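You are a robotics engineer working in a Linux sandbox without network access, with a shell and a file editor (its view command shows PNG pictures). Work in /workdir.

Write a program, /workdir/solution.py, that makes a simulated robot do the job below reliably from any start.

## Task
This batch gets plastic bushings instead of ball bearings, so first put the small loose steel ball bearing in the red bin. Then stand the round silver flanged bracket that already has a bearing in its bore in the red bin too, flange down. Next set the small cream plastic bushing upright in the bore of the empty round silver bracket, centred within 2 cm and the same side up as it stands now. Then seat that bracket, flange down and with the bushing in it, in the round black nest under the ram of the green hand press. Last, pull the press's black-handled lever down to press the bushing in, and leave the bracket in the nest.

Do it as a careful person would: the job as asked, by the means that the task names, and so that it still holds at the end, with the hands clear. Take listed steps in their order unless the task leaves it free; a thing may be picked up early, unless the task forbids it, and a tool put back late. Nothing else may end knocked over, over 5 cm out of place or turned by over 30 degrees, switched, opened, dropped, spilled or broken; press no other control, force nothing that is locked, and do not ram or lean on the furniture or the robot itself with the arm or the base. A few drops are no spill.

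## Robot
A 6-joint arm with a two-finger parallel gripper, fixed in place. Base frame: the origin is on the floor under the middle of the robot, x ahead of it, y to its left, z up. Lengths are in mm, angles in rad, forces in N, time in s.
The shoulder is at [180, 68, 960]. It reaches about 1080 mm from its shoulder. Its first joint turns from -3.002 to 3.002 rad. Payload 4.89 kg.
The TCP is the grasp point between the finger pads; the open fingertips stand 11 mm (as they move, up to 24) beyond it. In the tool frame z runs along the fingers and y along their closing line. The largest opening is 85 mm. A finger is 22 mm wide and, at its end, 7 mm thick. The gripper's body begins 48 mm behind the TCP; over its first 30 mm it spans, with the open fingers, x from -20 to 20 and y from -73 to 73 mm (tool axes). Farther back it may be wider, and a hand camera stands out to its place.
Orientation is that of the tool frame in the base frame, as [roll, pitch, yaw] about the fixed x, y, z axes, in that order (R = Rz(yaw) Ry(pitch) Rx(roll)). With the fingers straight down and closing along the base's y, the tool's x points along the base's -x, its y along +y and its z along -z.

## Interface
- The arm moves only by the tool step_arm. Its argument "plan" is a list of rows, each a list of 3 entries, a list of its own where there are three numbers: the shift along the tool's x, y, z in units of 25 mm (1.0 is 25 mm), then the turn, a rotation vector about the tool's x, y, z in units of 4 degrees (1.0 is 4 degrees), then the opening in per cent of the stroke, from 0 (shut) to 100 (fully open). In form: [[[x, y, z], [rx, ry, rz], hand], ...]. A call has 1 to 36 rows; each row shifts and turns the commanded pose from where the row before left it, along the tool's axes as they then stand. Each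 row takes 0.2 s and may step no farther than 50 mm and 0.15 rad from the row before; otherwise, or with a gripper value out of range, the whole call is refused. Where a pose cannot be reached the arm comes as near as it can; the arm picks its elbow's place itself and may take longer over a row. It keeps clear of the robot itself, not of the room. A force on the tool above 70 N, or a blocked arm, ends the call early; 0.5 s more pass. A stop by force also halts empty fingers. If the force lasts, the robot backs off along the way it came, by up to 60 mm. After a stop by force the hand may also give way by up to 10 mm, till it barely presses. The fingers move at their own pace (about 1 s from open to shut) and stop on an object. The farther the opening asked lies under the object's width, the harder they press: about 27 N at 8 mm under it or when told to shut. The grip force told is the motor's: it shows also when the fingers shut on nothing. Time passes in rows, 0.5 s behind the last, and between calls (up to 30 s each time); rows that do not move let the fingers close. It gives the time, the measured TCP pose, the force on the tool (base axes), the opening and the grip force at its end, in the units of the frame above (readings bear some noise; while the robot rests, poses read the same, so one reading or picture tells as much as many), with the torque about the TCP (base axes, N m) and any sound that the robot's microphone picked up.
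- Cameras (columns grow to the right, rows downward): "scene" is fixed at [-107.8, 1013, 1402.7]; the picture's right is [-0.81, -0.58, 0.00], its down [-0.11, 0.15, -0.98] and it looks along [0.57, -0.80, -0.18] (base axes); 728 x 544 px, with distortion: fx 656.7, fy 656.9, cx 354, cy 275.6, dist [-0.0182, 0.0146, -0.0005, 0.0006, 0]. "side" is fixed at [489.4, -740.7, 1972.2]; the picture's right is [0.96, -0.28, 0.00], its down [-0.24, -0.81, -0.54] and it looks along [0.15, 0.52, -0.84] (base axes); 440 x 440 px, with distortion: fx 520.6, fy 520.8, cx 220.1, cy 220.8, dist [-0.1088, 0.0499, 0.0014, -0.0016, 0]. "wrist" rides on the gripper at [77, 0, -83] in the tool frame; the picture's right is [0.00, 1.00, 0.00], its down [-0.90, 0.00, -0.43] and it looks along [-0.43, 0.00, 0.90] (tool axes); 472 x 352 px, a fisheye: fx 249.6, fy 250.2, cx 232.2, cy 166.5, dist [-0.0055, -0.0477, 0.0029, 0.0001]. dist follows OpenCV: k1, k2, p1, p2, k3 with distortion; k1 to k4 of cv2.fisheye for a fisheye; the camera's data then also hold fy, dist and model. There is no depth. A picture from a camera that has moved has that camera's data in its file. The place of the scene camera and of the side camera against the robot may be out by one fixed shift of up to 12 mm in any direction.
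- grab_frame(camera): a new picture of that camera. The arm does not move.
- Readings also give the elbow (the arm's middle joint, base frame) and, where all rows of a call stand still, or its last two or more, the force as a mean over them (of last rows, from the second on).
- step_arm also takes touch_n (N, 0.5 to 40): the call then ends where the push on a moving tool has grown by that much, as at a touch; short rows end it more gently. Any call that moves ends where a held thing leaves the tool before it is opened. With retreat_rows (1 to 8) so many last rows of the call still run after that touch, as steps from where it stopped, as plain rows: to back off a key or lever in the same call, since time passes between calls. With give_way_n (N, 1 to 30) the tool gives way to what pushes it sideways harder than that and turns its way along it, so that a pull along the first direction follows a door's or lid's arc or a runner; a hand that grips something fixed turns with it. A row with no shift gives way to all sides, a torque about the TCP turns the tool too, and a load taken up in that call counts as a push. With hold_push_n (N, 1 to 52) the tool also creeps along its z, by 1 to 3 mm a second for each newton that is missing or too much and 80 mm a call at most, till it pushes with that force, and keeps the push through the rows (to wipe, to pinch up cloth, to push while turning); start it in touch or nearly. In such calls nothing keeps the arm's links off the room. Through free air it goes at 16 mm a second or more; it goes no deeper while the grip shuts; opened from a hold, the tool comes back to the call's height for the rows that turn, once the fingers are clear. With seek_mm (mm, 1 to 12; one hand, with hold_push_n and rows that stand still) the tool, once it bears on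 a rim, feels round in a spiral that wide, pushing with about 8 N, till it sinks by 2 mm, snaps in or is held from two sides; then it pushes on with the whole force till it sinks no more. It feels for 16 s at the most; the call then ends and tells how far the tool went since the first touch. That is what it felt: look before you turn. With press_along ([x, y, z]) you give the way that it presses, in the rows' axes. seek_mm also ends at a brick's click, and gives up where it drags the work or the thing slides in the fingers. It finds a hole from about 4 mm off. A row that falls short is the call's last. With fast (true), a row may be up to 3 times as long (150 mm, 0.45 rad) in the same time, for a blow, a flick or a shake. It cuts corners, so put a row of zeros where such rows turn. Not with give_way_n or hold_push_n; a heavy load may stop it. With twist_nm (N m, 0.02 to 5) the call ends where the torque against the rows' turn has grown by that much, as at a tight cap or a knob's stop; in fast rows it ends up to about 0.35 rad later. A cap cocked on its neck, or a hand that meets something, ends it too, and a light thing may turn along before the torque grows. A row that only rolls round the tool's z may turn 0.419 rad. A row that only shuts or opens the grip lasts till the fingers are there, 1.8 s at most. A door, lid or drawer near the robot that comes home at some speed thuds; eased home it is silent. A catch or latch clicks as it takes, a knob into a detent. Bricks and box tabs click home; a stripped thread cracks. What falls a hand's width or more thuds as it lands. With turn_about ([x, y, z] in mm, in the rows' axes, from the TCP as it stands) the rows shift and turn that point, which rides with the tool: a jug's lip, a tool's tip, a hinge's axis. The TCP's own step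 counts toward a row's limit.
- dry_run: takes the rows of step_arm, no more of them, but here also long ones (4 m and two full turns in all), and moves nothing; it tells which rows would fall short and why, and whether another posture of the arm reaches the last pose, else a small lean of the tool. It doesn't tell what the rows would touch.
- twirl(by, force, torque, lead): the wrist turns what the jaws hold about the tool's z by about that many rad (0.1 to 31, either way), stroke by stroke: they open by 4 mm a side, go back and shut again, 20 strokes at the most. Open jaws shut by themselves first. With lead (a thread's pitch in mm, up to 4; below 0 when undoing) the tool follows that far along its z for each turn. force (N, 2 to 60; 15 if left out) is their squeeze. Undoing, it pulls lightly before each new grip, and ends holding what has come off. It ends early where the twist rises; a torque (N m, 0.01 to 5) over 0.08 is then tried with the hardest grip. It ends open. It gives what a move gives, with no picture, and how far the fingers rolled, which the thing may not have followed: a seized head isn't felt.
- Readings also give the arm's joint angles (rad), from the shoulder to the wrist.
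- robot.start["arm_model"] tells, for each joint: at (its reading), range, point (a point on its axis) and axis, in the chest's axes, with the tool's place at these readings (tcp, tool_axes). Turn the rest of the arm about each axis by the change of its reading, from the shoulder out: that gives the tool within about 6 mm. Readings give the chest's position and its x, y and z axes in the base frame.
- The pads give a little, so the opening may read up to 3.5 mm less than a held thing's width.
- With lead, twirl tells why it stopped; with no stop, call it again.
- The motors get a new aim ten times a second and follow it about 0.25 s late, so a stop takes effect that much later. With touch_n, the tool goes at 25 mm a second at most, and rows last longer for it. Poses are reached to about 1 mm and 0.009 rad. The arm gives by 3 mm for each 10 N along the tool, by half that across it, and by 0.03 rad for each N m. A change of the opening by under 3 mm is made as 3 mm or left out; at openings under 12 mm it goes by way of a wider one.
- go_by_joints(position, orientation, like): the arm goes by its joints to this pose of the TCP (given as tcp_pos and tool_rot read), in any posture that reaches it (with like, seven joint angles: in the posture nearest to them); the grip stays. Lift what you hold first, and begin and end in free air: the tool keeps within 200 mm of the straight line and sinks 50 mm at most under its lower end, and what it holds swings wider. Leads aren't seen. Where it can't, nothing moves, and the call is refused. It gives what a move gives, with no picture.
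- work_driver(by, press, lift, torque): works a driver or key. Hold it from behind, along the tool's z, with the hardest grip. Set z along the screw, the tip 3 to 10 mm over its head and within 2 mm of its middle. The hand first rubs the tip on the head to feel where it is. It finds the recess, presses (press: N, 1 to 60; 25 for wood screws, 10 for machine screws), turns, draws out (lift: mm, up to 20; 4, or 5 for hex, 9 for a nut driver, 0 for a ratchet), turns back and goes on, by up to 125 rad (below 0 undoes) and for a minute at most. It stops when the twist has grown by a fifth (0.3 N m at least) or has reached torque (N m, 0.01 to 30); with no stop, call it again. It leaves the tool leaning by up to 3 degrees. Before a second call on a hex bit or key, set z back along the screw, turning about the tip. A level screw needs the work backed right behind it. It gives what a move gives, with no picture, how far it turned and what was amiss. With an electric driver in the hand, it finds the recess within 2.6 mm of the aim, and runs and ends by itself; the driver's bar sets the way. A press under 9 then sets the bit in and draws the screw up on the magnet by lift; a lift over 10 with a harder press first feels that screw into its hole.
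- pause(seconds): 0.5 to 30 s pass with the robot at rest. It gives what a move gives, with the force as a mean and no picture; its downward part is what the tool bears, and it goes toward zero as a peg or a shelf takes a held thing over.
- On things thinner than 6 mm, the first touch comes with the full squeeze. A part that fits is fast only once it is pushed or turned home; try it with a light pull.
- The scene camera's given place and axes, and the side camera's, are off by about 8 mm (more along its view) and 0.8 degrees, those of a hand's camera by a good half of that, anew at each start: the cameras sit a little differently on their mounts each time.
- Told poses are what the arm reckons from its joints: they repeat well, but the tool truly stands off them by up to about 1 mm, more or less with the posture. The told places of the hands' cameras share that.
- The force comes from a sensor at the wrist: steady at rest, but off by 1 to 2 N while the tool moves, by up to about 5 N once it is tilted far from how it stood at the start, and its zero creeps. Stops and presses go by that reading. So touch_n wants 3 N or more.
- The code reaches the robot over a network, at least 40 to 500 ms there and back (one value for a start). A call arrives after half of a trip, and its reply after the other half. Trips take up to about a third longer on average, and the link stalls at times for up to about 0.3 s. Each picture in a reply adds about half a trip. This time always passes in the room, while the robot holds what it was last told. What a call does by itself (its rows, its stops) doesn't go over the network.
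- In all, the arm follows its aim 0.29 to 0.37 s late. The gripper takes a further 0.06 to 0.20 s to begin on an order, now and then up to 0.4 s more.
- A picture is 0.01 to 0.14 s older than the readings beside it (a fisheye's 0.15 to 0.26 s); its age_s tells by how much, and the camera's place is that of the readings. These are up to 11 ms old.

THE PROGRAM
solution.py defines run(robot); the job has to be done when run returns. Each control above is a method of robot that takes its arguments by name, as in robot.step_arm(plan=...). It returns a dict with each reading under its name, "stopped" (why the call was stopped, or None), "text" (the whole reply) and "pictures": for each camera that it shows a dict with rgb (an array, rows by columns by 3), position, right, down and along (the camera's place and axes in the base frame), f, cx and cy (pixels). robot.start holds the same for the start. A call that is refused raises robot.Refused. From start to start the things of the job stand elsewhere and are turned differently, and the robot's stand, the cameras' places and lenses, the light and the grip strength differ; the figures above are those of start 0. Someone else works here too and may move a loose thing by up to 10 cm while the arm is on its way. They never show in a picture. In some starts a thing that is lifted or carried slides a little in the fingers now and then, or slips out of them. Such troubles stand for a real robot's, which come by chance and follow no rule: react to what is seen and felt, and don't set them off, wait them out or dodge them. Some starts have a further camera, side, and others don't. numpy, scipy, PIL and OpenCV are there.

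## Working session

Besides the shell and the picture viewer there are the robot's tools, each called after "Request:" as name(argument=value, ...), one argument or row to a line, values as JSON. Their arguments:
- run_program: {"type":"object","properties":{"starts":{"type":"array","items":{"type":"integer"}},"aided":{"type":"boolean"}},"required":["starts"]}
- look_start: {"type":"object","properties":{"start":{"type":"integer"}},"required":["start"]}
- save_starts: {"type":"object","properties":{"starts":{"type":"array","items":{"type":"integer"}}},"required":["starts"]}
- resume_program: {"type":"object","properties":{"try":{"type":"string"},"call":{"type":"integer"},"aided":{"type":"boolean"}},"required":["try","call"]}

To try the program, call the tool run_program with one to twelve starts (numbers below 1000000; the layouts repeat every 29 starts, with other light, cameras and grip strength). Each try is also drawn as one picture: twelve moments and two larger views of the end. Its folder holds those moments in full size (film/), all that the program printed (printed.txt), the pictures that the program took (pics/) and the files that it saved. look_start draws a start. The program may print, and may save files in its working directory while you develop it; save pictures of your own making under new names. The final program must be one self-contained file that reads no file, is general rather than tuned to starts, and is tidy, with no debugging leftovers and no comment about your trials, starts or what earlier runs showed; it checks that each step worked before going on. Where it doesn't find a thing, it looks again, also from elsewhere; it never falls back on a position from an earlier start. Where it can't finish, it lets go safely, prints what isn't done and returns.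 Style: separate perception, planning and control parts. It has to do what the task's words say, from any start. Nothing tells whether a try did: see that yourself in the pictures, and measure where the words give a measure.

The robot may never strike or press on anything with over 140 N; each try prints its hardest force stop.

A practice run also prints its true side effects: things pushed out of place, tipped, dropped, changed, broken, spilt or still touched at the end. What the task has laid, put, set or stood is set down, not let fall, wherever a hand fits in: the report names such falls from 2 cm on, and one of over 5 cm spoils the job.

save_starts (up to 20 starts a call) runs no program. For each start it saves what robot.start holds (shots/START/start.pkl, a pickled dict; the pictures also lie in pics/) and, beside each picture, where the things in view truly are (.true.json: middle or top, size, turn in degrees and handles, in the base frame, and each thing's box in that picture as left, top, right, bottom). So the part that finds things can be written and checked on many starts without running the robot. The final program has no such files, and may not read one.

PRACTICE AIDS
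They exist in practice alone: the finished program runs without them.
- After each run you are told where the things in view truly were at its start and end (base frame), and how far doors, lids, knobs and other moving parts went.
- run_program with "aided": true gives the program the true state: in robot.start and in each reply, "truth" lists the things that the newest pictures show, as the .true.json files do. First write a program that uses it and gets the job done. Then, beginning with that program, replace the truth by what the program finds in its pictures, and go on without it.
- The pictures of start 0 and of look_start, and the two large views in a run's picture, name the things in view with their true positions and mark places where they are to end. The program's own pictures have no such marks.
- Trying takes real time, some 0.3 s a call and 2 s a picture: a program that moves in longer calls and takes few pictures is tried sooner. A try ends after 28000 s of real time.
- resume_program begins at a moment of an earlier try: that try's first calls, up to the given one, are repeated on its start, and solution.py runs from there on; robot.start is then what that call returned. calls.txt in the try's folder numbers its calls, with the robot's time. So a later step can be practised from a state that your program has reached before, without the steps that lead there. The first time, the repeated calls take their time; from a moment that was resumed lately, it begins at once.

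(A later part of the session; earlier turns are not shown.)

```bash
cd /workdir; cat > summ.py <<'E'
import pickle, json, numpy as np, glob,os
for i in range(40):
    s=pickle.load(open(f'shots/{i}/start.pkl','rb'))
    T={}
    for f in glob.glob(f'shots/{i}/pics/*.true.json'):
        for t in json.load(open(f))['things']:
            T[t['name']+('_top' if 'top' in t else '')]=t
    print(i,list(s['pictures']), s['tcp_pos'], s['tool_rot'], s['chest position'], s['chest axes'][0])
    for k in sorted(T):
        t=T[k]
        if k=='red reject bin_top': continue
        print('    ',k, t.get('centre',t.get('top')), t.get('size'), t.get('yaw'), t.get('handles',''), t.get('axis',''), t.get('pivot',''), t.get('shut_open',''))
E
python3 summ.py
```

```text
0 ['scene', 'wrist', 'side'] [329.6, -204.7, 1480.3] [3.142, 0.002, 3.14] [0.0, -0.1, 960.1] [1.0, -0.0004, 0.0]
     ball bearing [925.0, -164.0, 754.0] [22.0, 21.0, 8.0] 40.0    
     bearing bracket [709.0, -33.0, 758.0] [48.0, 46.0, 16.0] 88.0    
     drive coupling [793.0, 190.0, 758.0] [20.0, 20.0, 16.0] 129.0    
     line press lever [799.0, -434.0, 1265.0] None None [[814.0, -435.0, 1350.0]] [0.0, -1.0, 0.0] [770.0, -380.0, 1100.0] [0.0, 100.0]
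     line press nest_top [740.0, -380.0, 800.0] [54.0, 54.0] -90.0    
     loaded bearing bracket [703.0, -221.0, 758.0] [48.0, 46.0, 16.0] 66.0    
     red reject bin [909.0, 27.0, 787.0] [200.0, 140.0, 75.0] -49.0    
1 ['scene', 'wrist', 'side'] [284.5, -263.9, 1479.9] [-3.14, 0.0, 3.139] [-0.2, 0.0, 960.2] [1.0, -0.0004, 0.0]
     ball bearing [749.0, 3.0, 754.0] [22.0, 21.0, 8.0] 89.0    
     bearing bracket [823.0, 104.0, 758.0] [48.0, 46.0, 16.0] 57.0    
     drive coupling [972.0, 140.0, 758.0] [20.0, 20.0, 16.0] 111.0    
     line press lever [849.0, -434.0, 1265.0] None None [[864.0, -435.0, 1350.0]] [0.0, -1.0, 0.0] [820.0, -380.0, 1100.0] [0.0, 100.0]
     line press nest_top [790.0, -380.0, 800.0] [54.0, 54.0] -90.0    
     loaded bearing bracket [878.0, -246.0, 758.0] [48.0, 46.0, 16.0] 164.0    
     red reject bin [913.0, -70.0, 787.0] [200.0, 140.0, 75.0] 154.0    
2 ['scene', 'wrist', 'side'] [331.9, -201.0, 1480.0] [-3.142, 0.0, -3.141] [0.1, 0.1, 960.0] [1.0, 0.0, 0.0]
     ball bearing [760.0, -194.0, 754.0] [22.0, 21.0, 8.0] 91.0    
     bearing bracket [716.0, 103.0, 758.0] [48.0, 46.0, 16.0] -95.0    
     drive coupling [780.0, 157.0, 758.0] [20.0, 20.0, 16.0] -140.0    
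     line press lever [799.0, -434.0, 1265.0] None None [[814.0, -435.0, 1350.0]] [0.0, -1.0, 0.0] [770.0, -380.0, 1100.0] [0.0, 100.0]
     line press nest_top [740.0, -380.0, 800.0] [54.0, 54.0] -90.0    
     loaded bearing bracket [816.0, 2.0, 758.0] [48.0, 46.0, 16.0] -105.0    
     red reject bin [936.0, 141.0, 787.0] [200.0, 140.0, 75.0] 171.0    
3 ['scene', 'wrist', 'side'] [377.9, -86.9, 1480.2] [-3.142, 0.0, -3.142] [0.1, 0.1, 960.0] [1.0, -0.0004, 0.0]
     ball bearing [679.0, -59.0, 754.0] [22.0, 21.0, 8.0] -69.0    
     bearing bracket [940.0, -205.0, 758.0] [48.0, 46.0, 16.0] 111.0    
     drive coupling [710.0, 198.0, 758.0] [20.0, 20.0, 16.0] 76.0    
     line press lever [799.0, -434.0, 1265.0] None None [[814.0, -435.0, 1350.0]] [0.0, -1.0, 0.0] [770.0, -380.0, 1100.0] [0.0, 100.0]
     line press nest_top [740.0, -380.0, 800.0] [54.0, 54.0] -90.0    
     loaded bearing bracket [858.0, -222.0, 758.0] [48.0, 46.0, 16.0] 84.0    
     red reject bin [896.0, 113.0, 787.0] [200.0, 140.0, 75.0] -55.0    
4 ['scene', 'wrist', 'side'] [368.1, 123.2, 1479.9] [-3.142, 0.0, -3.142] [0.1, 0.0, 960.1] [1.0, -0.0004, 0.0]
     ball bearing [787.0, -244.0, 754.0] [22.0, 21.0, 8.0] 163.0    
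     bearing bracket [854.0, -251.0, 758.0] [48.0, 46.0, 16.0] 141.0    
     drive coupling [748.0, 68.0, 758.0] [20.0, 20.0, 16.0] -82.0    
     line press lever [849.0, -434.0, 1265.0] None None [[864.0, -435.0, 1350.0]] [0.0, -1.0, 0.0] [820.0, -380.0, 1100.0] [0.0, 100.0]
     line press nest_top [790.0, -380.0, 800.0] [54.0, 54.0] -90.0    
     loaded bearing bracket [719.0, -247.0, 758.0] [48.0, 46.0, 16.0] -2.0    
     red reject bin [923.0, 33.0, 787.0] [200.0, 140.0, 75.0] 17.0    
5 ['scene', 'wrist', 'side'] [383.2, -60.1, 1480.5] [-3.14, 0.002, 3.142] [0.1, 0.1, 959.9] [1.0, 0.0, 0.0]
     ball bearing [784.0, -266.0, 754.0] [22.0, 21.0, 8.0] -118.0    
     bearing bracket [941.0, -31.0, 758.0] [48.0, 46.0, 16.0] 24.0    
     drive coupling [757.0, 152.0, 758.0] [20.0, 20.0, 16.0] -39.0    
     line press lever [849.0, -434.0, 1265.0] None None [[864.0, -435.0, 1350.0]] [0.0, -1.0, 0.0] [820.0, -380.0, 1100.0] [0.0, 100.0]
     line press nest_top [790.0, -380.0, 800.0] [54.0, 54.0] -90.0    
     loaded bearing bracket [726.0, -226.0, 758.0] [48.0, 46.0, 16.0] 107.0    
     red reject bin [938.0, -165.0, 787.0] [200.0, 140.0, 75.0] -12.0    
6 ['scene', 'wrist', 'side'] [381.1, 75.7, 1479.9] [-3.141, -0.002, 3.14] [0.0, -0.0, 959.9] [1.0, 0.0, 0.0]
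     ball bearing [711.0, -199.0, 754.0] [22.0, 21.0, 8.0] -40.0    
     bearing bracket [770.0, -220.0, 758.0] [48.0, 46.0, 16.0] 163.0    
     drive coupling [780.0, -306.0, 758.0] [20.0, 20.0, 16.0] -131.0    
     line press lever [849.0, -484.0, 1265.0] None None [[864.0, -485.0, 1350.0]] [0.0, -1.0, 0.0] [820.0, -430.0, 1100.0] [0.0, 100.0]
     line press nest_top [790.0, -430.0, 800.0] [54.0, 54.0] -90.0    
     loaded bearing bracket [971.0, -320.0, 758.0] [48.0, 46.0, 16.0] -173.0    
     red reject bin [925.0, -25.0, 787.0] [200.0, 140.0, 75.0] -61.0    
7 ['scene', 'wrist', 'side'] [385.6, 40.1, 1479.8] [3.141, -0.002, 3.142] [-0.1, 0.0, 960.0] [1.0, -0.0004, 0.0]
     ball bearing [742.0, -98.0, 754.0] [22.0, 21.0, 8.0] 41.0    
     bearing bracket [900.0, -204.0, 758.0] [48.0, 46.0, 16.0] -175.0    
     drive coupling [861.0, 167.0, 758.0] [20.0, 20.0, 16.0] 85.0    
     line press lever [799.0, -434.0, 1265.0] None None [[814.0, -435.0, 1350.0]] [0.0, -1.0, 0.0] [770.0, -380.0, 1100.0] [0.0, 100.0]
     line press nest_top [740.0, -380.0, 800.0] [54.0, 54.0] -90.0    
     loaded bearing bracket [673.0, -173.0, 758.0] [48.0, 46.0, 16.0] -101.0    
     red reject bin [909.0, 26.0, 787.0] [200.0, 140.0, 75.0] -103.0    
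8 ['scene', 'wrist', 'side'] [281.5, -266.9, 1480.3] [3.142, 0.0, 3.14] [0.1, -0.0, 959.9] [1.0, -0.0004, 0.0]
     ball bearing [661.0, -61.0, 754.0] [22.0, 21.0, 8.0] 77.0    
     bearing bracket [812.0, -51.0, 758.0] [48.0, 46.0, 16.0] 26.0    
     drive coupling [661.0, -134.0, 758.0] [20.0, 20.0, 16.0] 152.0    
     line press lever [799.0, -434.0, 1265.0] None None [[814.0, -435.0, 1350.0]] [0.0, -1.0, 0.0] [770.0, -380.0, 1100.0] [0.0, 100.0]
     line press nest_top [740.0, -380.0, 800.0] [54.0, 54.0] -90.0    
     loaded bearing bracket [726.0, -198.0, 758.0] [48.0, 46.0, 16.0] -29.0    
     red reject bin [946.0, -190.0, 787.0] [200.0, 140.0, 75.0] -102.0    
9 ['scene', 'wrist', 'side'] [286.0, -262.9, 1479.7] [3.141, 0.0, -3.142] [0.1, 0.1, 960.0] [1.0, -0.0004, 0.0]
     ball bearing [941.0, -124.0, 754.0] [22.0, 21.0, 8.0] 75.0    
     bearing bracket [784.0, -118.0, 758.0] [48.0, 46.0, 16.0] -159.0    
     drive coupling [740.0, -52.0, 758.0] [20.0, 20.0, 16.0] -93.0    
     line press lever [799.0, -434.0, 1265.0] None None [[814.0, -435.0, 1350.0]] [0.0, -1.0, 0.0] [770.0, -380.0, 1100.0] [0.0, 100.0]
     line press nest_top [740.0, -380.0, 800.0] [54.0, 54.0] -90.0    
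     loaded bearing bracket [867.0, -207.0, 758.0] [48.0, 46.0, 16.0] 79.0    
     red reject bin [867.0, 56.0, 787.0] [200.0, 140.0, 75.0] 110.0    
10 ['scene', 'wrist', 'side'] [376.8, -94.1, 1479.7] [3.14, -0.002, 3.14] [0.0, 0.0, 960.0] [1.0, -0.0004, 0.0]
     ball bearing [806.0, -182.0, 754.0] [22.0, 21.0, 8.0] 171.0    
     bearing bracket [674.0, -145.0, 758.0] [48.0, 46.0, 16.0] 7.0    
     drive coupling [890.0, 119.0, 758.0] [20.0, 20.0, 16.0] 107.0    
     line press lever [799.0, -434.0, 1265.0] None None [[814.0, -435.0, 1350.0]] [0.0, -1.0, 0.0] [770.0, -380.0, 1100.0] [0.0, 100.0]
     line press nest_top [740.0, -380.0, 800.0] [54.0, 54.0] -90.0    
     loaded bearing bracket [681.0, -273.0, 758.0] [48.0, 46.0, 16.0] -17.0    
     red reject bin [880.0, -28.0, 787.0] [200.0, 140.0, 75.0] -93.0    
11 ['scene', 'wrist', 'side'] [379.5, 78.4, 1480.5] [-3.142, 0.002, 3.142] [0.1, -0.0, 960.1] [1.0, -0.0004, 0.0]
     ball bearing [858.0, -237.0, 754.0] [22.0, 21.0, 8.0] 126.0    
     bearing bracket [787.0, 69.0, 758.0] [48.0, 46.0, 16.0] -121.0    
     drive coupling [884.0, 21.0, 758.0] [20.0, 20.0, 16.0] -96.0    
     line press lever [849.0, -484.0, 1265.0] None None [[864.0, -485.0, 1350.0]] [0.0, -1.0, 0.0] [820.0, -430.0, 1100.0] [0.0, 100.0]
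     line press nest_top [790.0, -430.0, 800.0] [54.0, 54.0] -90.0    
     loaded bearing bracket [853.0, -313.0, 758.0] [48.0, 46.0, 16.0] 108.0    
     red reject bin [1004.0, -160.0, 787.0] [200.0, 140.0, 75.0] -88.0    
12 ['scene', 'wrist', 'side'] [387.6, -0.7, 1480.5] [3.142, 0.0, -3.142] [0.1, 0.1, 960.2] [1.0, -0.0004, 0.0]
     ball bearing [753.0, 86.0, 754.0] [22.0, 21.0, 8.0] 30.0    
     bearing bracket [758.0, -265.0, 758.0] [48.0, 46.0, 16.0] -66.0    
     drive coupling [762.0, 165.0, 758.0] [20.0, 20.0, 16.0] -39.0    
     line press lever [799.0, -434.0, 1265.0] None None [[814.0, -435.0, 1350.0]] [0.0, -1.0, 0.0] [770.0, -380.0, 1100.0] [0.0, 100.0]
     line press nest_top [740.0, -380.0, 800.0] [54.0, 54.0] -90.0    
     loaded bearing bracket [874.0, -246.0, 758.0] [48.0, 46.0, 16.0] 66.0    
     red reject bin [921.0, -54.0, 787.0] [200.0, 140.0, 75.0] 28.0    
13 ['scene', 'wrist', 'side'] [386.2, -39.7, 1480.4] [-3.14, 0.002, -3.142] [0.0, -0.1, 959.9] [1.0, -0.0004, 0.0]
     ball bearing [788.0, -248.0, 754.0] [22.0, 21.0, 8.0] -56.0    
     bearing bracket [740.0, 83.0, 758.0] [48.0, 46.0, 16.0] 67.0    
     drive coupling [875.0, 133.0, 758.0] [20.0, 20.0, 16.0] 75.0    
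     line press lever [799.0, -434.0, 1265.0] None None [[814.0, -435.0, 1350.0]] [0.0, -1.0, 0.0] [770.0, -380.0, 1100.0] [0.0, 100.0]
     line press nest_top [740.0, -380.0, 800.0] [54.0, 54.0] -90.0    
     loaded bearing bracket [729.0, -92.0, 758.0] [48.0, 46.0, 16.0] 88.0    
     red reject bin [883.0, -52.0, 787.0] [200.0, 140.0, 75.0] 91.0    
14 ['scene', 'wrist', 'side'] [332.1, -199.9, 1480.5] [3.14, 0.002, 3.134] [0.0, -0.0, 960.0] [1.0, 0.0, 0.0]
     ball bearing [708.0, -134.0, 754.0] [22.0, 21.0, 8.0] -12.0    
     bearing bracket [767.0, -124.0, 758.0] [48.0, 46.0, 16.0] -82.0    
     drive coupling [945.0, -52.0, 758.0] [20.0, 20.0, 16.0] -106.0    
     line press lever [799.0, -434.0, 1265.0] None None [[814.0, -435.0, 1350.0]] [0.0, -1.0, 0.0] [770.0, -380.0, 1100.0] [0.0, 100.0]
     line press nest_top [740.0, -380.0, 800.0] [54.0, 54.0] -90.0    
     loaded bearing bracket [831.0, -234.0, 758.0] [48.0, 46.0, 16.0] -160.0    
     red reject bin [911.0, 120.0, 787.0] [200.0, 140.0, 75.0] 96.0    
15 ['scene', 'wrist', 'side'] [273.0, 276.0, 1480.0] [3.142, 0.0, 3.141] [-0.1, -0.0, 960.0] [1.0, 0.0, 0.0]
     ball bearing [187.0, 876.0, 754.0] [22.0, 21.0, 8.0] 178.0    
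     bearing bracket [256.0, 631.0, 758.0] [48.0, 46.0, 16.0] -53.0    
     drive coupling [196.0, 603.0, 758.0] [20.0, 20.0, 16.0] -47.0    
     line press lever [378.0, 872.0, 1265.0] None None [[368.0, 883.0, 1350.0]] [0.71, 0.71, 0.0] [361.0, 813.0, 1100.0] [0.0, 100.0]
     line press nest_top [382.0, 792.0, 800.0] [54.0, 54.0] 45.0    
     loaded bearing bracket [170.0, 518.0, 758.0] [48.0, 46.0, 16.0] 102.0    
     red reject bin [51.0, 731.0, 787.0] [200.0, 140.0, 75.0] -95.0    
16 ['scene', 'wrist', 'side'] [384.8, 49.9, 1480.3] [3.141, 0.0, -3.142] [-0.0, 0.1, 960.1] [1.0, -0.0004, 0.0]
     ball bearing [723.0, -123.0, 754.0] [22.0, 21.0, 8.0] 124.0    
     bearing bracket [792.0, -102.0, 758.0] [48.0, 46.0, 16.0] 94.0    
     drive coupling [717.0, 25.0, 758.0] [20.0, 20.0, 16.0] -20.0    
     line press lever [849.0, -484.0, 1265.0] None None [[864.0, -485.0, 1350.0]] [0.0, -1.0, 0.0] [820.0, -430.0, 1100.0] [0.0, 100.0]
     line press nest_top [790.0, -430.0, 800.0] [54.0, 54.0] -90.0    
     loaded bearing bracket [743.0, -537.0, 758.0] [48.0, 46.0, 16.0] 25.0    
     red reject bin [917.0, -240.0, 787.0] [200.0, 140.0, 75.0] -88.0    
17 ['scene', 'wrist', 'side'] [378.1, 86.2, 1480.2] [-3.136, 0.002, -3.141] [0.0, -0.0, 959.8] [1.0, 0.0, 0.0]
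     ball bearing [730.0, -282.0, 754.0] [22.0, 21.0, 8.0] 31.0    
     bearing bracket [702.0, -80.0, 758.0] [48.0, 46.0, 16.0] 115.0    
     drive coupling [842.0, 239.0, 758.0] [20.0, 20.0, 16.0] -57.0    
     line press lever [799.0, -434.0, 1265.0] None None [[814.0, -435.0, 1350.0]] [0.0, -1.0, 0.0] [770.0, -380.0, 1100.0] [0.0, 100.0]
     line press nest_top [740.0, -380.0, 800.0] [54.0, 54.0] -90.0    
     loaded bearing bracket [849.0, -266.0, 758.0] [48.0, 46.0, 16.0] -47.0    
     red reject bin [944.0, -80.0, 787.0] [200.0, 140.0, 75.0] -85.0    
18 ['scene', 'wrist', 'side'] [206.1, -328.5, 1480.1] [-3.14, 0.0, 3.14] [-0.1, 0.0, 960.0] [1.0, -0.0004, 0.0]
     ball bearing [816.0, 24.0, 754.0] [22.0, 21.0, 8.0] -178.0    
     bearing bracket [772.0, -75.0, 758.0] [48.0, 46.0, 16.0] 110.0    
     drive coupling [808.0, 149.0, 758.0] [20.0, 20.0, 16.0] 72.0    
     line press lever [849.0, -434.0, 1265.0] None None [[864.0, -435.0, 1350.0]] [0.0, -1.0, 0.0] [820.0, -380.0, 1100.0] [0.0, 100.0]
     line press nest_top [790.0, -380.0, 800.0] [54.0, 54.0] -90.0    
     loaded bearing bracket [745.0, -247.0, 758.0] [48.0, 46.0, 16.0] 103.0    
     red reject bin [950.0, -210.0, 787.0] [200.0, 140.0, 75.0] 135.0    
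19 ['scene', 'wrist', 'side'] [374.5, -102.3, 1480.2] [3.142, 0.0, 3.141] [-0.0, 0.1, 960.0] [1.0, -0.0004, 0.0]
     ball bearing [718.0, -32.0, 754.0] [22.0, 21.0, 8.0] -148.0    
     bearing bracket [836.0, -84.0, 758.0] [48.0, 46.0, 16.0] 143.0    
     drive coupling [977.0, 121.0, 758.0] [20.0, 20.0, 16.0] 59.0    
     line press lever [849.0, -434.0, 1265.0] None None [[864.0, -435.0, 1350.0]] [0.0, -1.0, 0.0] [820.0, -380.0, 1100.0] [0.0, 100.0]
     line press nest_top [790.0, -380.0, 800.0] [54.0, 54.0] -90.0    
     loaded bearing bracket [781.0, -257.0, 758.0] [48.0, 46.0, 16.0] -5.0    
     red reject bin [997.0, -166.0, 787.0] [200.0, 140.0, 75.0] -75.0    
20 ['scene', 'wrist', 'side'] [243.3, -302.7, 1479.8] [-3.142, 0.0, 3.14] [0.0, 0.0, 959.9] [1.0, 0.0, 0.0]
     ball bearing [900.0, -157.0, 754.0] [22.0, 21.0, 8.0] -174.0    
     bearing bracket [760.0, 8.0, 758.0] [48.0, 46.0, 16.0] -1.0    
     drive coupling [738.0, 56.0, 758.0] [20.0, 20.0, 16.0] 169.0    
     line press lever [799.0, -434.0, 1265.0] None None [[814.0, -435.0, 1350.0]] [0.0, -1.0, 0.0] [770.0, -380.0, 1100.0] [0.0, 100.0]
     line press nest_top [740.0, -380.0, 800.0] [54.0, 54.0] -90.0    
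     loaded bearing bracket [682.0, -17.0, 758.0] [48.0, 46.0, 16.0] -132.0    
     red reject bin [924.0, 8.0, 787.0] [200.0, 140.0, 75.0] -152.0    
21 ['scene', 'wrist', 'side'] [376.2, 95.7, 1480.1] [3.141, 0.0, -3.142] [-0.0, 0.3, 959.9] [1.0, 0.0, 0.0]
     ball bearing [974.0, -135.0, 754.0] [22.0, 21.0, 8.0] 90.0    
     bearing bracket [719.0, -105.0, 758.0] [48.0, 46.0, 16.0] 61.0    
     drive coupling [793.0, 198.0, 758.0] [20.0, 20.0, 16.0] -131.0    
     line press lever [799.0, -434.0, 1265.0] None None [[814.0, -435.0, 1350.0]] [0.0, -1.0, 0.0] [770.0, -380.0, 1100.0] [0.0, 100.0]
     line press nest_top [740.0, -380.0, 800.0] [54.0, 54.0] -90.0    
     loaded bearing bracket [712.0, -25.0, 758.0] [48.0, 46.0, 16.0] -119.0    
     red reject bin [889.0, -25.0, 787.0] [200.0, 140.0, 75.0] 6.0    
22 ['scene', 'wrist', 'side'] [296.6, -251.1, 1479.3] [3.138, 0.0, 3.138] [0.0, 0.1, 960.1] [1.0, -0.0004, 0.0]
     ball bearing [980.0, -183.0, 754.0] [22.0, 21.0, 8.0] 54.0    
     bearing bracket [707.0, -96.0, 758.0] [48.0, 46.0, 16.0] -68.0    
     drive coupling [692.0, -37.0, 758.0] [20.0, 20.0, 16.0] 30.0    
     line press lever [799.0, -434.0, 1265.0] None None [[814.0, -435.0, 1350.0]] [0.0, -1.0, 0.0] [770.0, -380.0, 1100.0] [0.0, 100.0]
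     line press nest_top [740.0, -380.0, 800.0] [54.0, 54.0] -90.0    
     loaded bearing bracket [783.0, -1.0, 758.0] [48.0, 46.0, 16.0] -171.0    
     red reject bin [940.0, 57.0, 787.0] [200.0, 140.0, 75.0] -104.0    
23 ['scene', 'wrist', 'side'] [181.5, 342.8, 1480.1] [3.142, 0.0, 3.142] [-0.0, 0.0, 960.0] [1.0, 0.0002, 0.0]
     ball bearing [641.0, 338.0, 754.0] [22.0, 21.0, 8.0] -179.0    
     bearing bracket [730.0, 402.0, 758.0] [48.0, 46.0, 16.0] 148.0    
     drive coupling [484.0, 627.0, 758.0] [20.0, 20.0, 16.0] -54.0    
     line press lever [872.0, 258.0, 1265.0] None None [[883.0, 268.0, 1350.0]] [0.71, -0.71, 0.0] [813.0, 276.0, 1100.0] [0.0, 100.0]
     line press nest_top [792.0, 255.0, 800.0] [54.0, 54.0] -45.0    
     loaded bearing bracket [783.0, 511.0, 758.0] [48.0, 46.0, 16.0] -98.0    
     red reject bin [650.0, 619.0, 787.0] [200.0, 140.0, 75.0] -35.0    
24 ['scene', 'wrist', 'side'] [387.0, 21.1, 1480.4] [3.14, 0.004, -3.141] [-0.1, -0.0, 959.8] [1.0, 0.0002, 0.0]
     ball bearing [625.0, 621.0, 754.0] [22.0, 21.0, 8.0] 39.0    
     bearing bracket [472.0, 598.0, 758.0] [48.0, 46.0, 16.0] 112.0    
     drive coupling [332.0, 599.0, 758.0] [20.0, 20.0, 16.0] 140.0    
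     line press lever [872.0, 258.0, 1265.0] None None [[883.0, 268.0, 1350.0]] [0.71, -0.71, 0.0] [813.0, 276.0, 1100.0] [0.0, 100.0]
     line press nest_top [792.0, 255.0, 800.0] [54.0, 54.0] -45.0    
     loaded bearing bracket [557.0, 420.0, 758.0] [48.0, 46.0, 16.0] 36.0    
     red reject bin [734.0, 502.0, 787.0] [200.0, 140.0, 75.0] 153.0    
25 ['scene', 'wrist', 'side'] [387.2, 25.2, 1480.1] [3.142, 0.0, -3.142] [-0.0, 0.1, 960.1] [1.0, -0.0004, 0.0]
     ball bearing [784.0, -283.0, 754.0] [22.0, 21.0, 8.0] -100.0    
     bearing bracket [767.0, -20.0, 758.0] [48.0, 46.0, 16.0] 106.0    
     drive coupling [660.0, -134.0, 758.0] [20.0, 20.0, 16.0] 176.0    
     line press lever [799.0, -434.0, 1265.0] None None [[814.0, -435.0, 1350.0]] [0.0, -1.0, 0.0] [770.0, -380.0, 1100.0] [0.0, 100.0]
     line press nest_top [740.0, -380.0, 800.0] [54.0, 54.0] -90.0    
     loaded bearing bracket [934.0, -266.0, 758.0] [48.0, 46.0, 16.0] 60.0    
     red reject bin [950.0, -98.0, 787.0] [200.0, 140.0, 75.0] -76.0    
26 ['scene', 'wrist', 'side'] [364.1, 134.9, 1480.5] [-3.141, 0.002, -3.142] [-0.1, 0.0, 960.0] [1.0, 0.0, 0.0]
     ball bearing [686.0, -5.0, 754.0] [22.0, 21.0, 8.0] 4.0    
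     bearing bracket [675.0, 72.0, 758.0] [48.0, 46.0, 16.0] -62.0    
     drive coupling [776.0, 45.0, 758.0] [20.0, 20.0, 16.0] 43.0    
     line press lever [799.0, -434.0, 1265.0] None None [[814.0, -435.0, 1350.0]] [0.0, -1.0, 0.0] [770.0, -380.0, 1100.0] [0.0, 100.0]
     line press nest_top [740.0, -380.0, 800.0] [54.0, 54.0] -90.0    
     loaded bearing bracket [784.0, -124.0, 758.0] [48.0, 46.0, 16.0] -177.0    
     red reject bin [942.0, -25.0, 787.0] [200.0, 140.0, 75.0] -80.0    
27 ['scene', 'wrist', 'side'] [384.3, 56.9, 1480.1] [-3.141, 0.0, 3.14] [-0.2, 0.1, 960.2] [1.0, -0.0004, 0.0]
     ball bearing [903.0, 6.0, 754.0] [22.0, 21.0, 8.0] -133.0    
     bearing bracket [743.0, 32.0, 758.0] [48.0, 46.0, 16.0] 14.0    
     drive coupling [766.0, 97.0, 758.0] [20.0, 20.0, 16.0] -86.0    
     line press lever [849.0, -434.0, 1265.0] None None [[864.0, -435.0, 1350.0]] [0.0, -1.0, 0.0] [820.0, -380.0, 1100.0] [0.0, 100.0]
     line press nest_top [790.0, -380.0, 800.0] [54.0, 54.0] -90.0    
     loaded bearing bracket [958.0, -60.0, 758.0] [48.0, 46.0, 16.0] -50.0    
     red reject bin [972.0, -229.0, 787.0] [200.0, 140.0, 75.0] -1.0    
28 ['scene', 'wrist', 'side'] [365.7, -127.6, 1481.0] [-3.141, 0.002, 3.138] [0.2, 0.1, 960.0] [1.0, -0.0004, 0.0]
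     ball bearing [839.0, -126.0, 754.0] [22.0, 21.0, 8.0] 94.0    
     bearing bracket [822.0, -29.0, 758.0] [48.0, 46.0, 16.0] 12.0    
     drive coupling [791.0, 61.0, 758.0] [20.0, 20.0, 16.0] 168.0    
     line press lever [849.0, -434.0, 1265.0] None None [[864.0, -435.0, 1350.0]] [0.0, -1.0, 0.0] [820.0, -380.0, 1100.0] [0.0, 100.0]
     line press nest_top [790.0, -380.0, 800.0] [54.0, 54.0] -90.0    
     loaded bearing bracket [826.0, -251.0, 758.0] [48.0, 46.0, 16.0] -30.0    
     red reject bin [979.0, -35.0, 787.0] [200.0, 140.0, 75.0] 164.0    
29 ['scene', 'wrist', 'side'] [338.1, 190.6, 1480.1] [-3.142, 0.0, -3.141] [0.2, -0.1, 959.9] [1.0, -0.0004, 0.0]
     ball bearing [925.0, -164.0, 754.0] [22.0, 21.0, 8.0] 40.0    
     bearing bracket [709.0, -33.0, 758.0] [48.0, 46.0, 16.0] 88.0    
     drive coupling [793.0, 190.0, 758.0] [20.0, 20.0, 16.0] 129.0    
     line press lever [799.0, -434.0, 1265.0] None None [[814.0, -435.0, 1350.0]] [0.0, -1.0, 0.0] [770.0, -380.0, 1100.0] [0.0, 100.0]
     line press nest_top [740.0, -380.0, 800.0] [54.0, 54.0] -90.0    
     loaded bearing bracket [703.0, -221.0, 758.0] [48.0, 46.0, 16.0] 66.0    
     red reject bin [909.0, 27.0, 787.0] [200.0, 140.0, 75.0] -49.0    
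30 ['scene', 'wrist', 'side'] [360.2, 144.4, 1480.1] [-3.141, 0.001, 3.141] [-0.2, 0.1, 959.9] [1.0, -0.0004, 0.0]
     ball bearing [749.0, 3.0, 754.0] [22.0, 21.0, 8.0] 89.0    
     bearing bracket [823.0, 104.0, 758.0] [48.0, 46.0, 16.0] 57.0    
     drive coupling [972.0, 140.0, 758.0] [20.0, 20.0, 16.0] 111.0    
     line press lever [849.0, -434.0, 1265.0] None None [[864.0, -435.0, 1350.0]] [0.0, -1.0, 0.0] [820.0, -380.0, 1100.0] [0.0, 100.0]
     line press nest_top [790.0, -380.0, 800.0] [54.0, 54.0] -90.0    
     loaded bearing bracket [878.0, -246.0, 758.0] [48.0, 46.0, 16.0] 164.0    
     red reject bin [913.0, -70.0, 787.0] [200.0, 140.0, 75.0] 154.0    
31 ['scene', 'wrist', 'side'] [375.1, -99.7, 1480.0] [-3.142, 0.0, 3.142] [0.0, -0.1, 960.2] [1.0, -0.0004, 0.0]
     ball bearing [760.0, -194.0, 754.0] [22.0, 21.0, 8.0] 91.0    
     bearing bracket [716.0, 103.0, 758.0] [48.0, 46.0, 16.0] -95.0    
     drive coupling [780.0, 157.0, 758.0] [20.0, 20.0, 16.0] -140.0    
     line press lever [799.0, -434.0, 1265.0] None None [[814.0, -435.0, 1350.0]] [0.0, -1.0, 0.0] [770.0, -380.0, 1100.0] [0.0, 100.0]
     line press nest_top [740.0, -380.0, 800.0] [54.0, 54.0] -90.0    
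     loaded bearing bracket [816.0, 2.0, 758.0] [48.0, 46.0, 16.0] -105.0    
     red reject bin [936.0, 141.0, 787.0] [200.0, 140.0, 75.0] 171.0    
32 ['scene', 'wrist', 'side'] [383.9, -56.0, 1480.2] [-3.141, 0.0, 3.14] [-0.1, 0.1, 960.0] [1.0, 0.0, 0.0]
     ball bearing [679.0, -59.0, 754.0] [22.0, 21.0, 8.0] -69.0    
     bearing bracket [940.0, -205.0, 758.0] [48.0, 46.0, 16.0] 111.0    
     drive coupling [710.0, 198.0, 758.0] [20.0, 20.0, 16.0] 76.0    
     line press lever [799.0, -434.0, 1265.0] None None [[814.0, -435.0, 1350.0]] [0.0, -1.0, 0.0] [770.0, -380.0, 1100.0] [0.0, 100.0]
     line press nest_top [740.0, -380.0, 800.0] [54.0, 54.0] -90.0    
     loaded bearing bracket [858.0, -222.0, 758.0] [48.0, 46.0, 16.0] 84.0    
     red reject bin [896.0, 113.0, 787.0] [200.0, 140.0, 75.0] -55.0    
33 ['scene', 'wrist', 'side'] [387.1, 26.2, 1480.4] [-3.141, 0.0, -3.138] [0.0, 0.0, 959.9] [1.0, -0.0004, 0.0]
     ball bearing [787.0, -244.0, 754.0] [22.0, 21.0, 8.0] 163.0    
     bearing bracket [854.0, -251.0, 758.0] [48.0, 46.0, 16.0] 141.0    
     drive coupling [748.0, 68.0, 758.0] [20.0, 20.0, 16.0] -82.0    
     line press lever [849.0, -434.0, 1265.0] None None [[864.0, -435.0, 1350.0]] [0.0, -1.0, 0.0] [820.0, -380.0, 1100.0] [0.0, 100.0]
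     line press nest_top [790.0, -380.0, 800.0] [54.0, 54.0] -90.0    
     loaded bearing bracket [719.0, -247.0, 758.0] [48.0, 46.0, 16.0] -2.0    
     red reject bin [923.0, 33.0, 787.0] [200.0, 140.0, 75.0] 17.0    
34 ['scene', 'wrist', 'side'] [384.3, -52.8, 1480.2] [-3.141, 0.0, 3.142] [-0.1, 0.0, 960.1] [1.0, -0.0004, 0.0]
     ball bearing [784.0, -266.0, 754.0] [22.0, 21.0, 8.0] -118.0    
     bearing bracket [941.0, -31.0, 758.0] [48.0, 46.0, 16.0] 24.0    
     drive coupling [757.0, 152.0, 758.0] [20.0, 20.0, 16.0] -39.0    
     line press lever [849.0, -434.0, 1265.0] None None [[864.0, -435.0, 1350.0]] [0.0, -1.0, 0.0] [820.0, -380.0, 1100.0] [0.0, 100.0]
     line press nest_top [790.0, -380.0, 800.0] [54.0, 54.0] -90.0    
     loaded bearing bracket [726.0, -226.0, 758.0] [48.0, 46.0, 16.0] 107.0    
     red reject bin [938.0, -165.0, 787.0] [200.0, 140.0, 75.0] -12.0    
35 ['scene', 'wrist', 'side'] [270.1, -278.5, 1480.2] [-3.142, 0.0, 3.142] [-0.2, 0.2, 960.1] [1.0, -0.0004, 0.0]
     ball bearing [711.0, -199.0, 754.0] [22.0, 21.0, 8.0] -40.0    
     bearing bracket [770.0, -220.0, 758.0] [48.0, 46.0, 16.0] 163.0    
     drive coupling [780.0, -306.0, 758.0] [20.0, 20.0, 16.0] -131.0    
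     line press lever [849.0, -484.0, 1265.0] None None [[864.0, -485.0, 1350.0]] [0.0, -1.0, 0.0] [820.0, -430.0, 1100.0] [0.0, 100.0]
     line press nest_top [790.0, -430.0, 800.0] [54.0, 54.0] -90.0    
     loaded bearing bracket [971.0, -320.0, 758.0] [48.0, 46.0, 16.0] -173.0    
     red reject bin [925.0, -25.0, 787.0] [200.0, 140.0, 75.0] -61.0    
36 ['scene', 'wrist', 'side'] [318.1, -223.0, 1480.5] [-3.14, 0.0, -3.14] [0.1, -0.1, 959.9] [1.0, -0.0004, 0.0]
     ball bearing [742.0, -98.0, 754.0] [22.0, 21.0, 8.0] 41.0    
     bearing bracket [900.0, -204.0, 758.0] [48.0, 46.0, 16.0] -175.0    
     drive coupling [861.0, 167.0, 758.0] [20.0, 20.0, 16.0] 85.0    
     line press lever [799.0, -434.0, 1265.0] None None [[814.0, -435.0, 1350.0]] [0.0, -1.0, 0.0] [770.0, -380.0, 1100.0] [0.0, 100.0]
     line press nest_top [740.0, -380.0, 800.0] [54.0, 54.0] -90.0    
     loaded bearing bracket [673.0, -173.0, 758.0] [48.0, 46.0, 16.0] -101.0    
     red reject bin [909.0, 26.0, 787.0] [200.0, 140.0, 75.0] -103.0    
37 ['scene', 'wrist', 'side'] [363.1, -135.8, 1480.3] [-3.14, 0.0, -3.141] [0.0, -0.0, 959.9] [1.0, -0.0004, 0.0]
     ball bearing [661.0, -61.0, 754.0] [22.0, 21.0, 8.0] 77.0    
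     bearing bracket [812.0, -51.0, 758.0] [48.0, 46.0, 16.0] 26.0    
     drive coupling [661.0, -134.0, 758.0] [20.0, 20.0, 16.0] 152.0    
     line press lever [799.0, -434.0, 1265.0] None None [[814.0, -435.0, 1350.0]] [0.0, -1.0, 0.0] [770.0, -380.0, 1100.0] [0.0, 100.0]
     line press nest_top [740.0, -380.0, 800.0] [54.0, 54.0] -90.0    
     loaded bearing bracket [726.0, -198.0, 758.0] [48.0, 46.0, 16.0] -29.0    
     red reject bin [946.0, -190.0, 787.0] [200.0, 140.0, 75.0] -102.0    
38 ['scene', 'wrist', 'side'] [331.3, -201.4, 1480.3] [-3.142, 0.0, 3.141] [0.1, 0.0, 959.8] [1.0, 0.0, 0.0]
     ball bearing [941.0, -124.0, 754.0] [22.0, 21.0, 8.0] 75.0    
     bearing bracket [784.0, -118.0, 758.0] [48.0, 46.0, 16.0] -159.0    
     drive coupling [740.0, -52.0, 758.0] [20.0, 20.0, 16.0] -93.0    
     line press lever [799.0, -434.0, 1265.0] None None [[814.0, -435.0, 1350.0]] [0.0, -1.0, 0.0] [770.0, -380.0, 1100.0] [0.0, 100.0]
     line press nest_top [740.0, -380.0, 800.0] [54.0, 54.0] -90.0    
     loaded bearing bracket [867.0, -207.0, 758.0] [48.0, 46.0, 16.0] 79.0    
     red reject bin [867.0, 56.0, 787.0] [200.0, 140.0, 75.0] 110.0    
39 ['scene', 'wrist', 'side'] [387.0, -20.4, 1480.2] [-3.141, 0.0, 3.142] [0.1, -0.2, 959.8] [1.0, -0.0004, 0.0]
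     ball bearing [806.0, -182.0, 754.0] [22.0, 21.0, 8.0] 171.0    
     bearing bracket [674.0, -145.0, 758.0] [48.0, 46.0, 16.0] 7.0    
     drive coupling [890.0, 119.0, 758.0] [20.0, 20.0, 16.0] 107.0    
     line press lever [799.0, -434.0, 1265.0] None None [[814.0, -435.0, 1350.0]] [0.0, -1.0, 0.0] [770.0, -380.0, 1100.0] [0.0, 100.0]
     line press nest_top [740.0, -380.0, 800.0] [54.0, 54.0] -90.0    
     loaded bearing bracket [681.0, -273.0, 758.0] [48.0, 46.0, 16.0] -17.0    
     red reject bin [880.0, -28.0, 787.0] [200.0, 140.0, 75.0] -93.0    
```

```bash
cd /workdir; mkdir -p v; cat > mont.py <<'E'
import pickle, numpy as np, cv2
def load(i): return pickle.load(open(f'shots/{i}/start.pkl','rb'))
for cam,cols,ids in (('wrist',4,[0,1,6,11,15,16,23,24,8,18,19,27]),('scene',2,[15,16,23,24]),('side',4,[0,1,6,11,15,16,23,24,8,18,19,27])):
    ims=[]
    for i in ids:
        p=load(i)['pictures'][cam]; im=p['rgb'][:,:,::-1].copy()
        print(i,cam,im.shape,p['position'],p['along'],p['f'],p['dist'])
        H,W={'wrist':(352,472),'scene':(544,728),'side':(440,440)}[cam]
        im=cv2.resize(im,(W,H))
        cv2.putText(im,str(i),(5,20),0,0.7,(0,255,255),2); ims.append(im)
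    cv2.imwrite(f'v/m_{cam}.png',np.vstack([np.hstack(ims[k:k+cols]) for k in range(0,len(ims),cols)]))
E
python3 mont.py
```

```text
0 wrist (352, 472, 3) [ 252.9 -205.1 1563.1] [ 0.4319 -0.0017 -0.902 ] 249.6 [-0.0055 -0.0477  0.0029  0.0001]
1 wrist (352, 472, 3) [ 207.9 -263.5 1563.1] [ 0.431  -0.0013 -0.9023] 249.6 [-0.0055 -0.0477  0.0029  0.0001]
6 wrist (352, 472, 3) [ 304.4   76.  1562.8] [ 0.4285 -0.0012 -0.9036] 249.6 [-0.0055 -0.0477  0.0029  0.0001]
11 wrist (352, 472, 3) [ 303.1   78.6 1563.4] [ 0.4312 -0.0027 -0.9023] 249.6 [-0.0055 -0.0477  0.0029  0.0001]
15 wrist (352, 472, 3) [ 196.3  275.7 1563.1] [ 4.307e-01  1.000e-04 -9.025e-01] 249.6 [-0.0055 -0.0477  0.0029  0.0001]
16 wrist (352, 472, 3) [ 307.6   49.7 1563. ] [ 4.315e-01  1.000e-04 -9.021e-01] 249.6 [-0.0055 -0.0477  0.0029  0.0001]
23 wrist (352, 472, 3) [ 104.9  342.6 1563.1] [ 4.296e-01  2.000e-04 -9.030e-01] 249.6 [-0.0055 -0.0477  0.0029  0.0001]
24 wrist (352, 472, 3) [ 310.2   20.8 1563.2] [ 0.4343  0.0014 -0.9007] 249.6 [-0.0055 -0.0477  0.0029  0.0001]
8 wrist (352, 472, 3) [ 204.8 -266.7 1563.2] [ 4.309e-01 -1.000e-04 -9.024e-01] 249.6 [-0.0055 -0.0477  0.0029  0.0001]
18 wrist (352, 472, 3) [ 129.6 -328.5 1563.1] [ 4.298e-01 -4.000e-04 -9.029e-01] 249.6 [-0.0055 -0.0477  0.0029  0.0001]
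19 wrist (352, 472, 3) [ 297.7 -102.  1563.2] [ 4.312e-01 -6.000e-04 -9.023e-01] 249.6 [-0.0055 -0.0477  0.0029  0.0001]
27 wrist (352, 472, 3) [ 307.3   57.1 1563.3] [ 0.4302 -0.0015 -0.9027] 249.6 [-0.0055 -0.0477  0.0029  0.0001]
15 scene (544, 728, 3) [1274.6   14.3 1637. ] [-0.8244  0.4635 -0.3248] 660.9 [-0.0182  0.0146 -0.0005  0.0006  0.    ]
16 scene (544, 728, 3) [ -31.3 -801.9 1491.6] [ 0.699  0.643 -0.313] 414.9 [-0.0182  0.0146 -0.0005  0.0006  0.    ]
23 scene (544, 728, 3) [ 593.9 -913.9 1565.3] [-0.0471  0.9613 -0.2716] 639.3 [-0.0182  0.0146 -0.0005  0.0006  0.    ]
24 scene (544, 728, 3) [ 432.3 -520.5 1574.2] [ 0.1189  0.9272 -0.3552] 482.5 [-0.0182  0.0146 -0.0005  0.0006  0.    ]
0 side (440, 440, 3) [ 489.4 -740.7 1972.2] [ 0.1525  0.5165 -0.8426] 520.6 [-0.1088  0.0499  0.0014 -0.0016  0.    ]
1 side (440, 440, 3) [ 642.7  675.6 1830. ] [-0.0025 -0.7964 -0.6048] 317.8 [-0.1088  0.0499  0.0014 -0.0016  0.    ]
6 side (440, 440, 3) [  619.9 -1261.5  2068.3] [ 0.0568  0.7219 -0.6897] 520.6 [-0.1088  0.0499  0.0014 -0.0016  0.    ]
11 side (440, 440, 3) [ 402.2  587.6 1713.1] [ 0.325  -0.7904 -0.5193] 318.9 [-0.1088  0.0499  0.0014 -0.0016  0.    ]
15 side (440, 440, 3) [ 817.1 1004.  1819. ] [-0.5752 -0.4343 -0.6931] 383.7 [-0.1088  0.0499  0.0014 -0.0016  0.    ]
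16 side (440, 440, 3) [ 528.7 -248.8 2141.4] [ 0.1698 -0.0439 -0.9845] 510.2 [-0.1088  0.0499  0.0014 -0.0016  0.    ]
23 side (440, 440, 3) [ 328.7 -621.8 2054.9] [ 0.2076  0.742  -0.6374] 520.6 [-0.1088  0.0499  0.0014 -0.0016  0.    ]
24 side (440, 440, 3) [  63.   705.  1988.3] [ 0.4703 -0.4358 -0.7674] 300.6 [-0.1088  0.0499  0.0014 -0.0016  0.    ]
8 side (440, 440, 3) [ 555.5 -278.6 2192.4] [ 0.0689 -0.0112 -0.9976] 520.6 [-0.1088  0.0499  0.0014 -0.0016  0.    ]
18 side (440, 440, 3) [ 626.7  680.9 1847.2] [-0.0231 -0.7878 -0.6155] 318.4 [-0.1088  0.0499  0.0014 -0.0016  0.    ]
19 side (440, 440, 3) [ 165.3 -688.9 2265.4] [ 0.4111  0.3677 -0.8342] 520.6 [-0.1088  0.0499  0.0014 -0.0016  0.    ]
27 side (440, 440, 3) [ 510.2  550.8 1839.1] [ 0.1987 -0.7546 -0.6254] 318.3 [-0.1088  0.0499  0.0014 -0.0016  0.    ]
```

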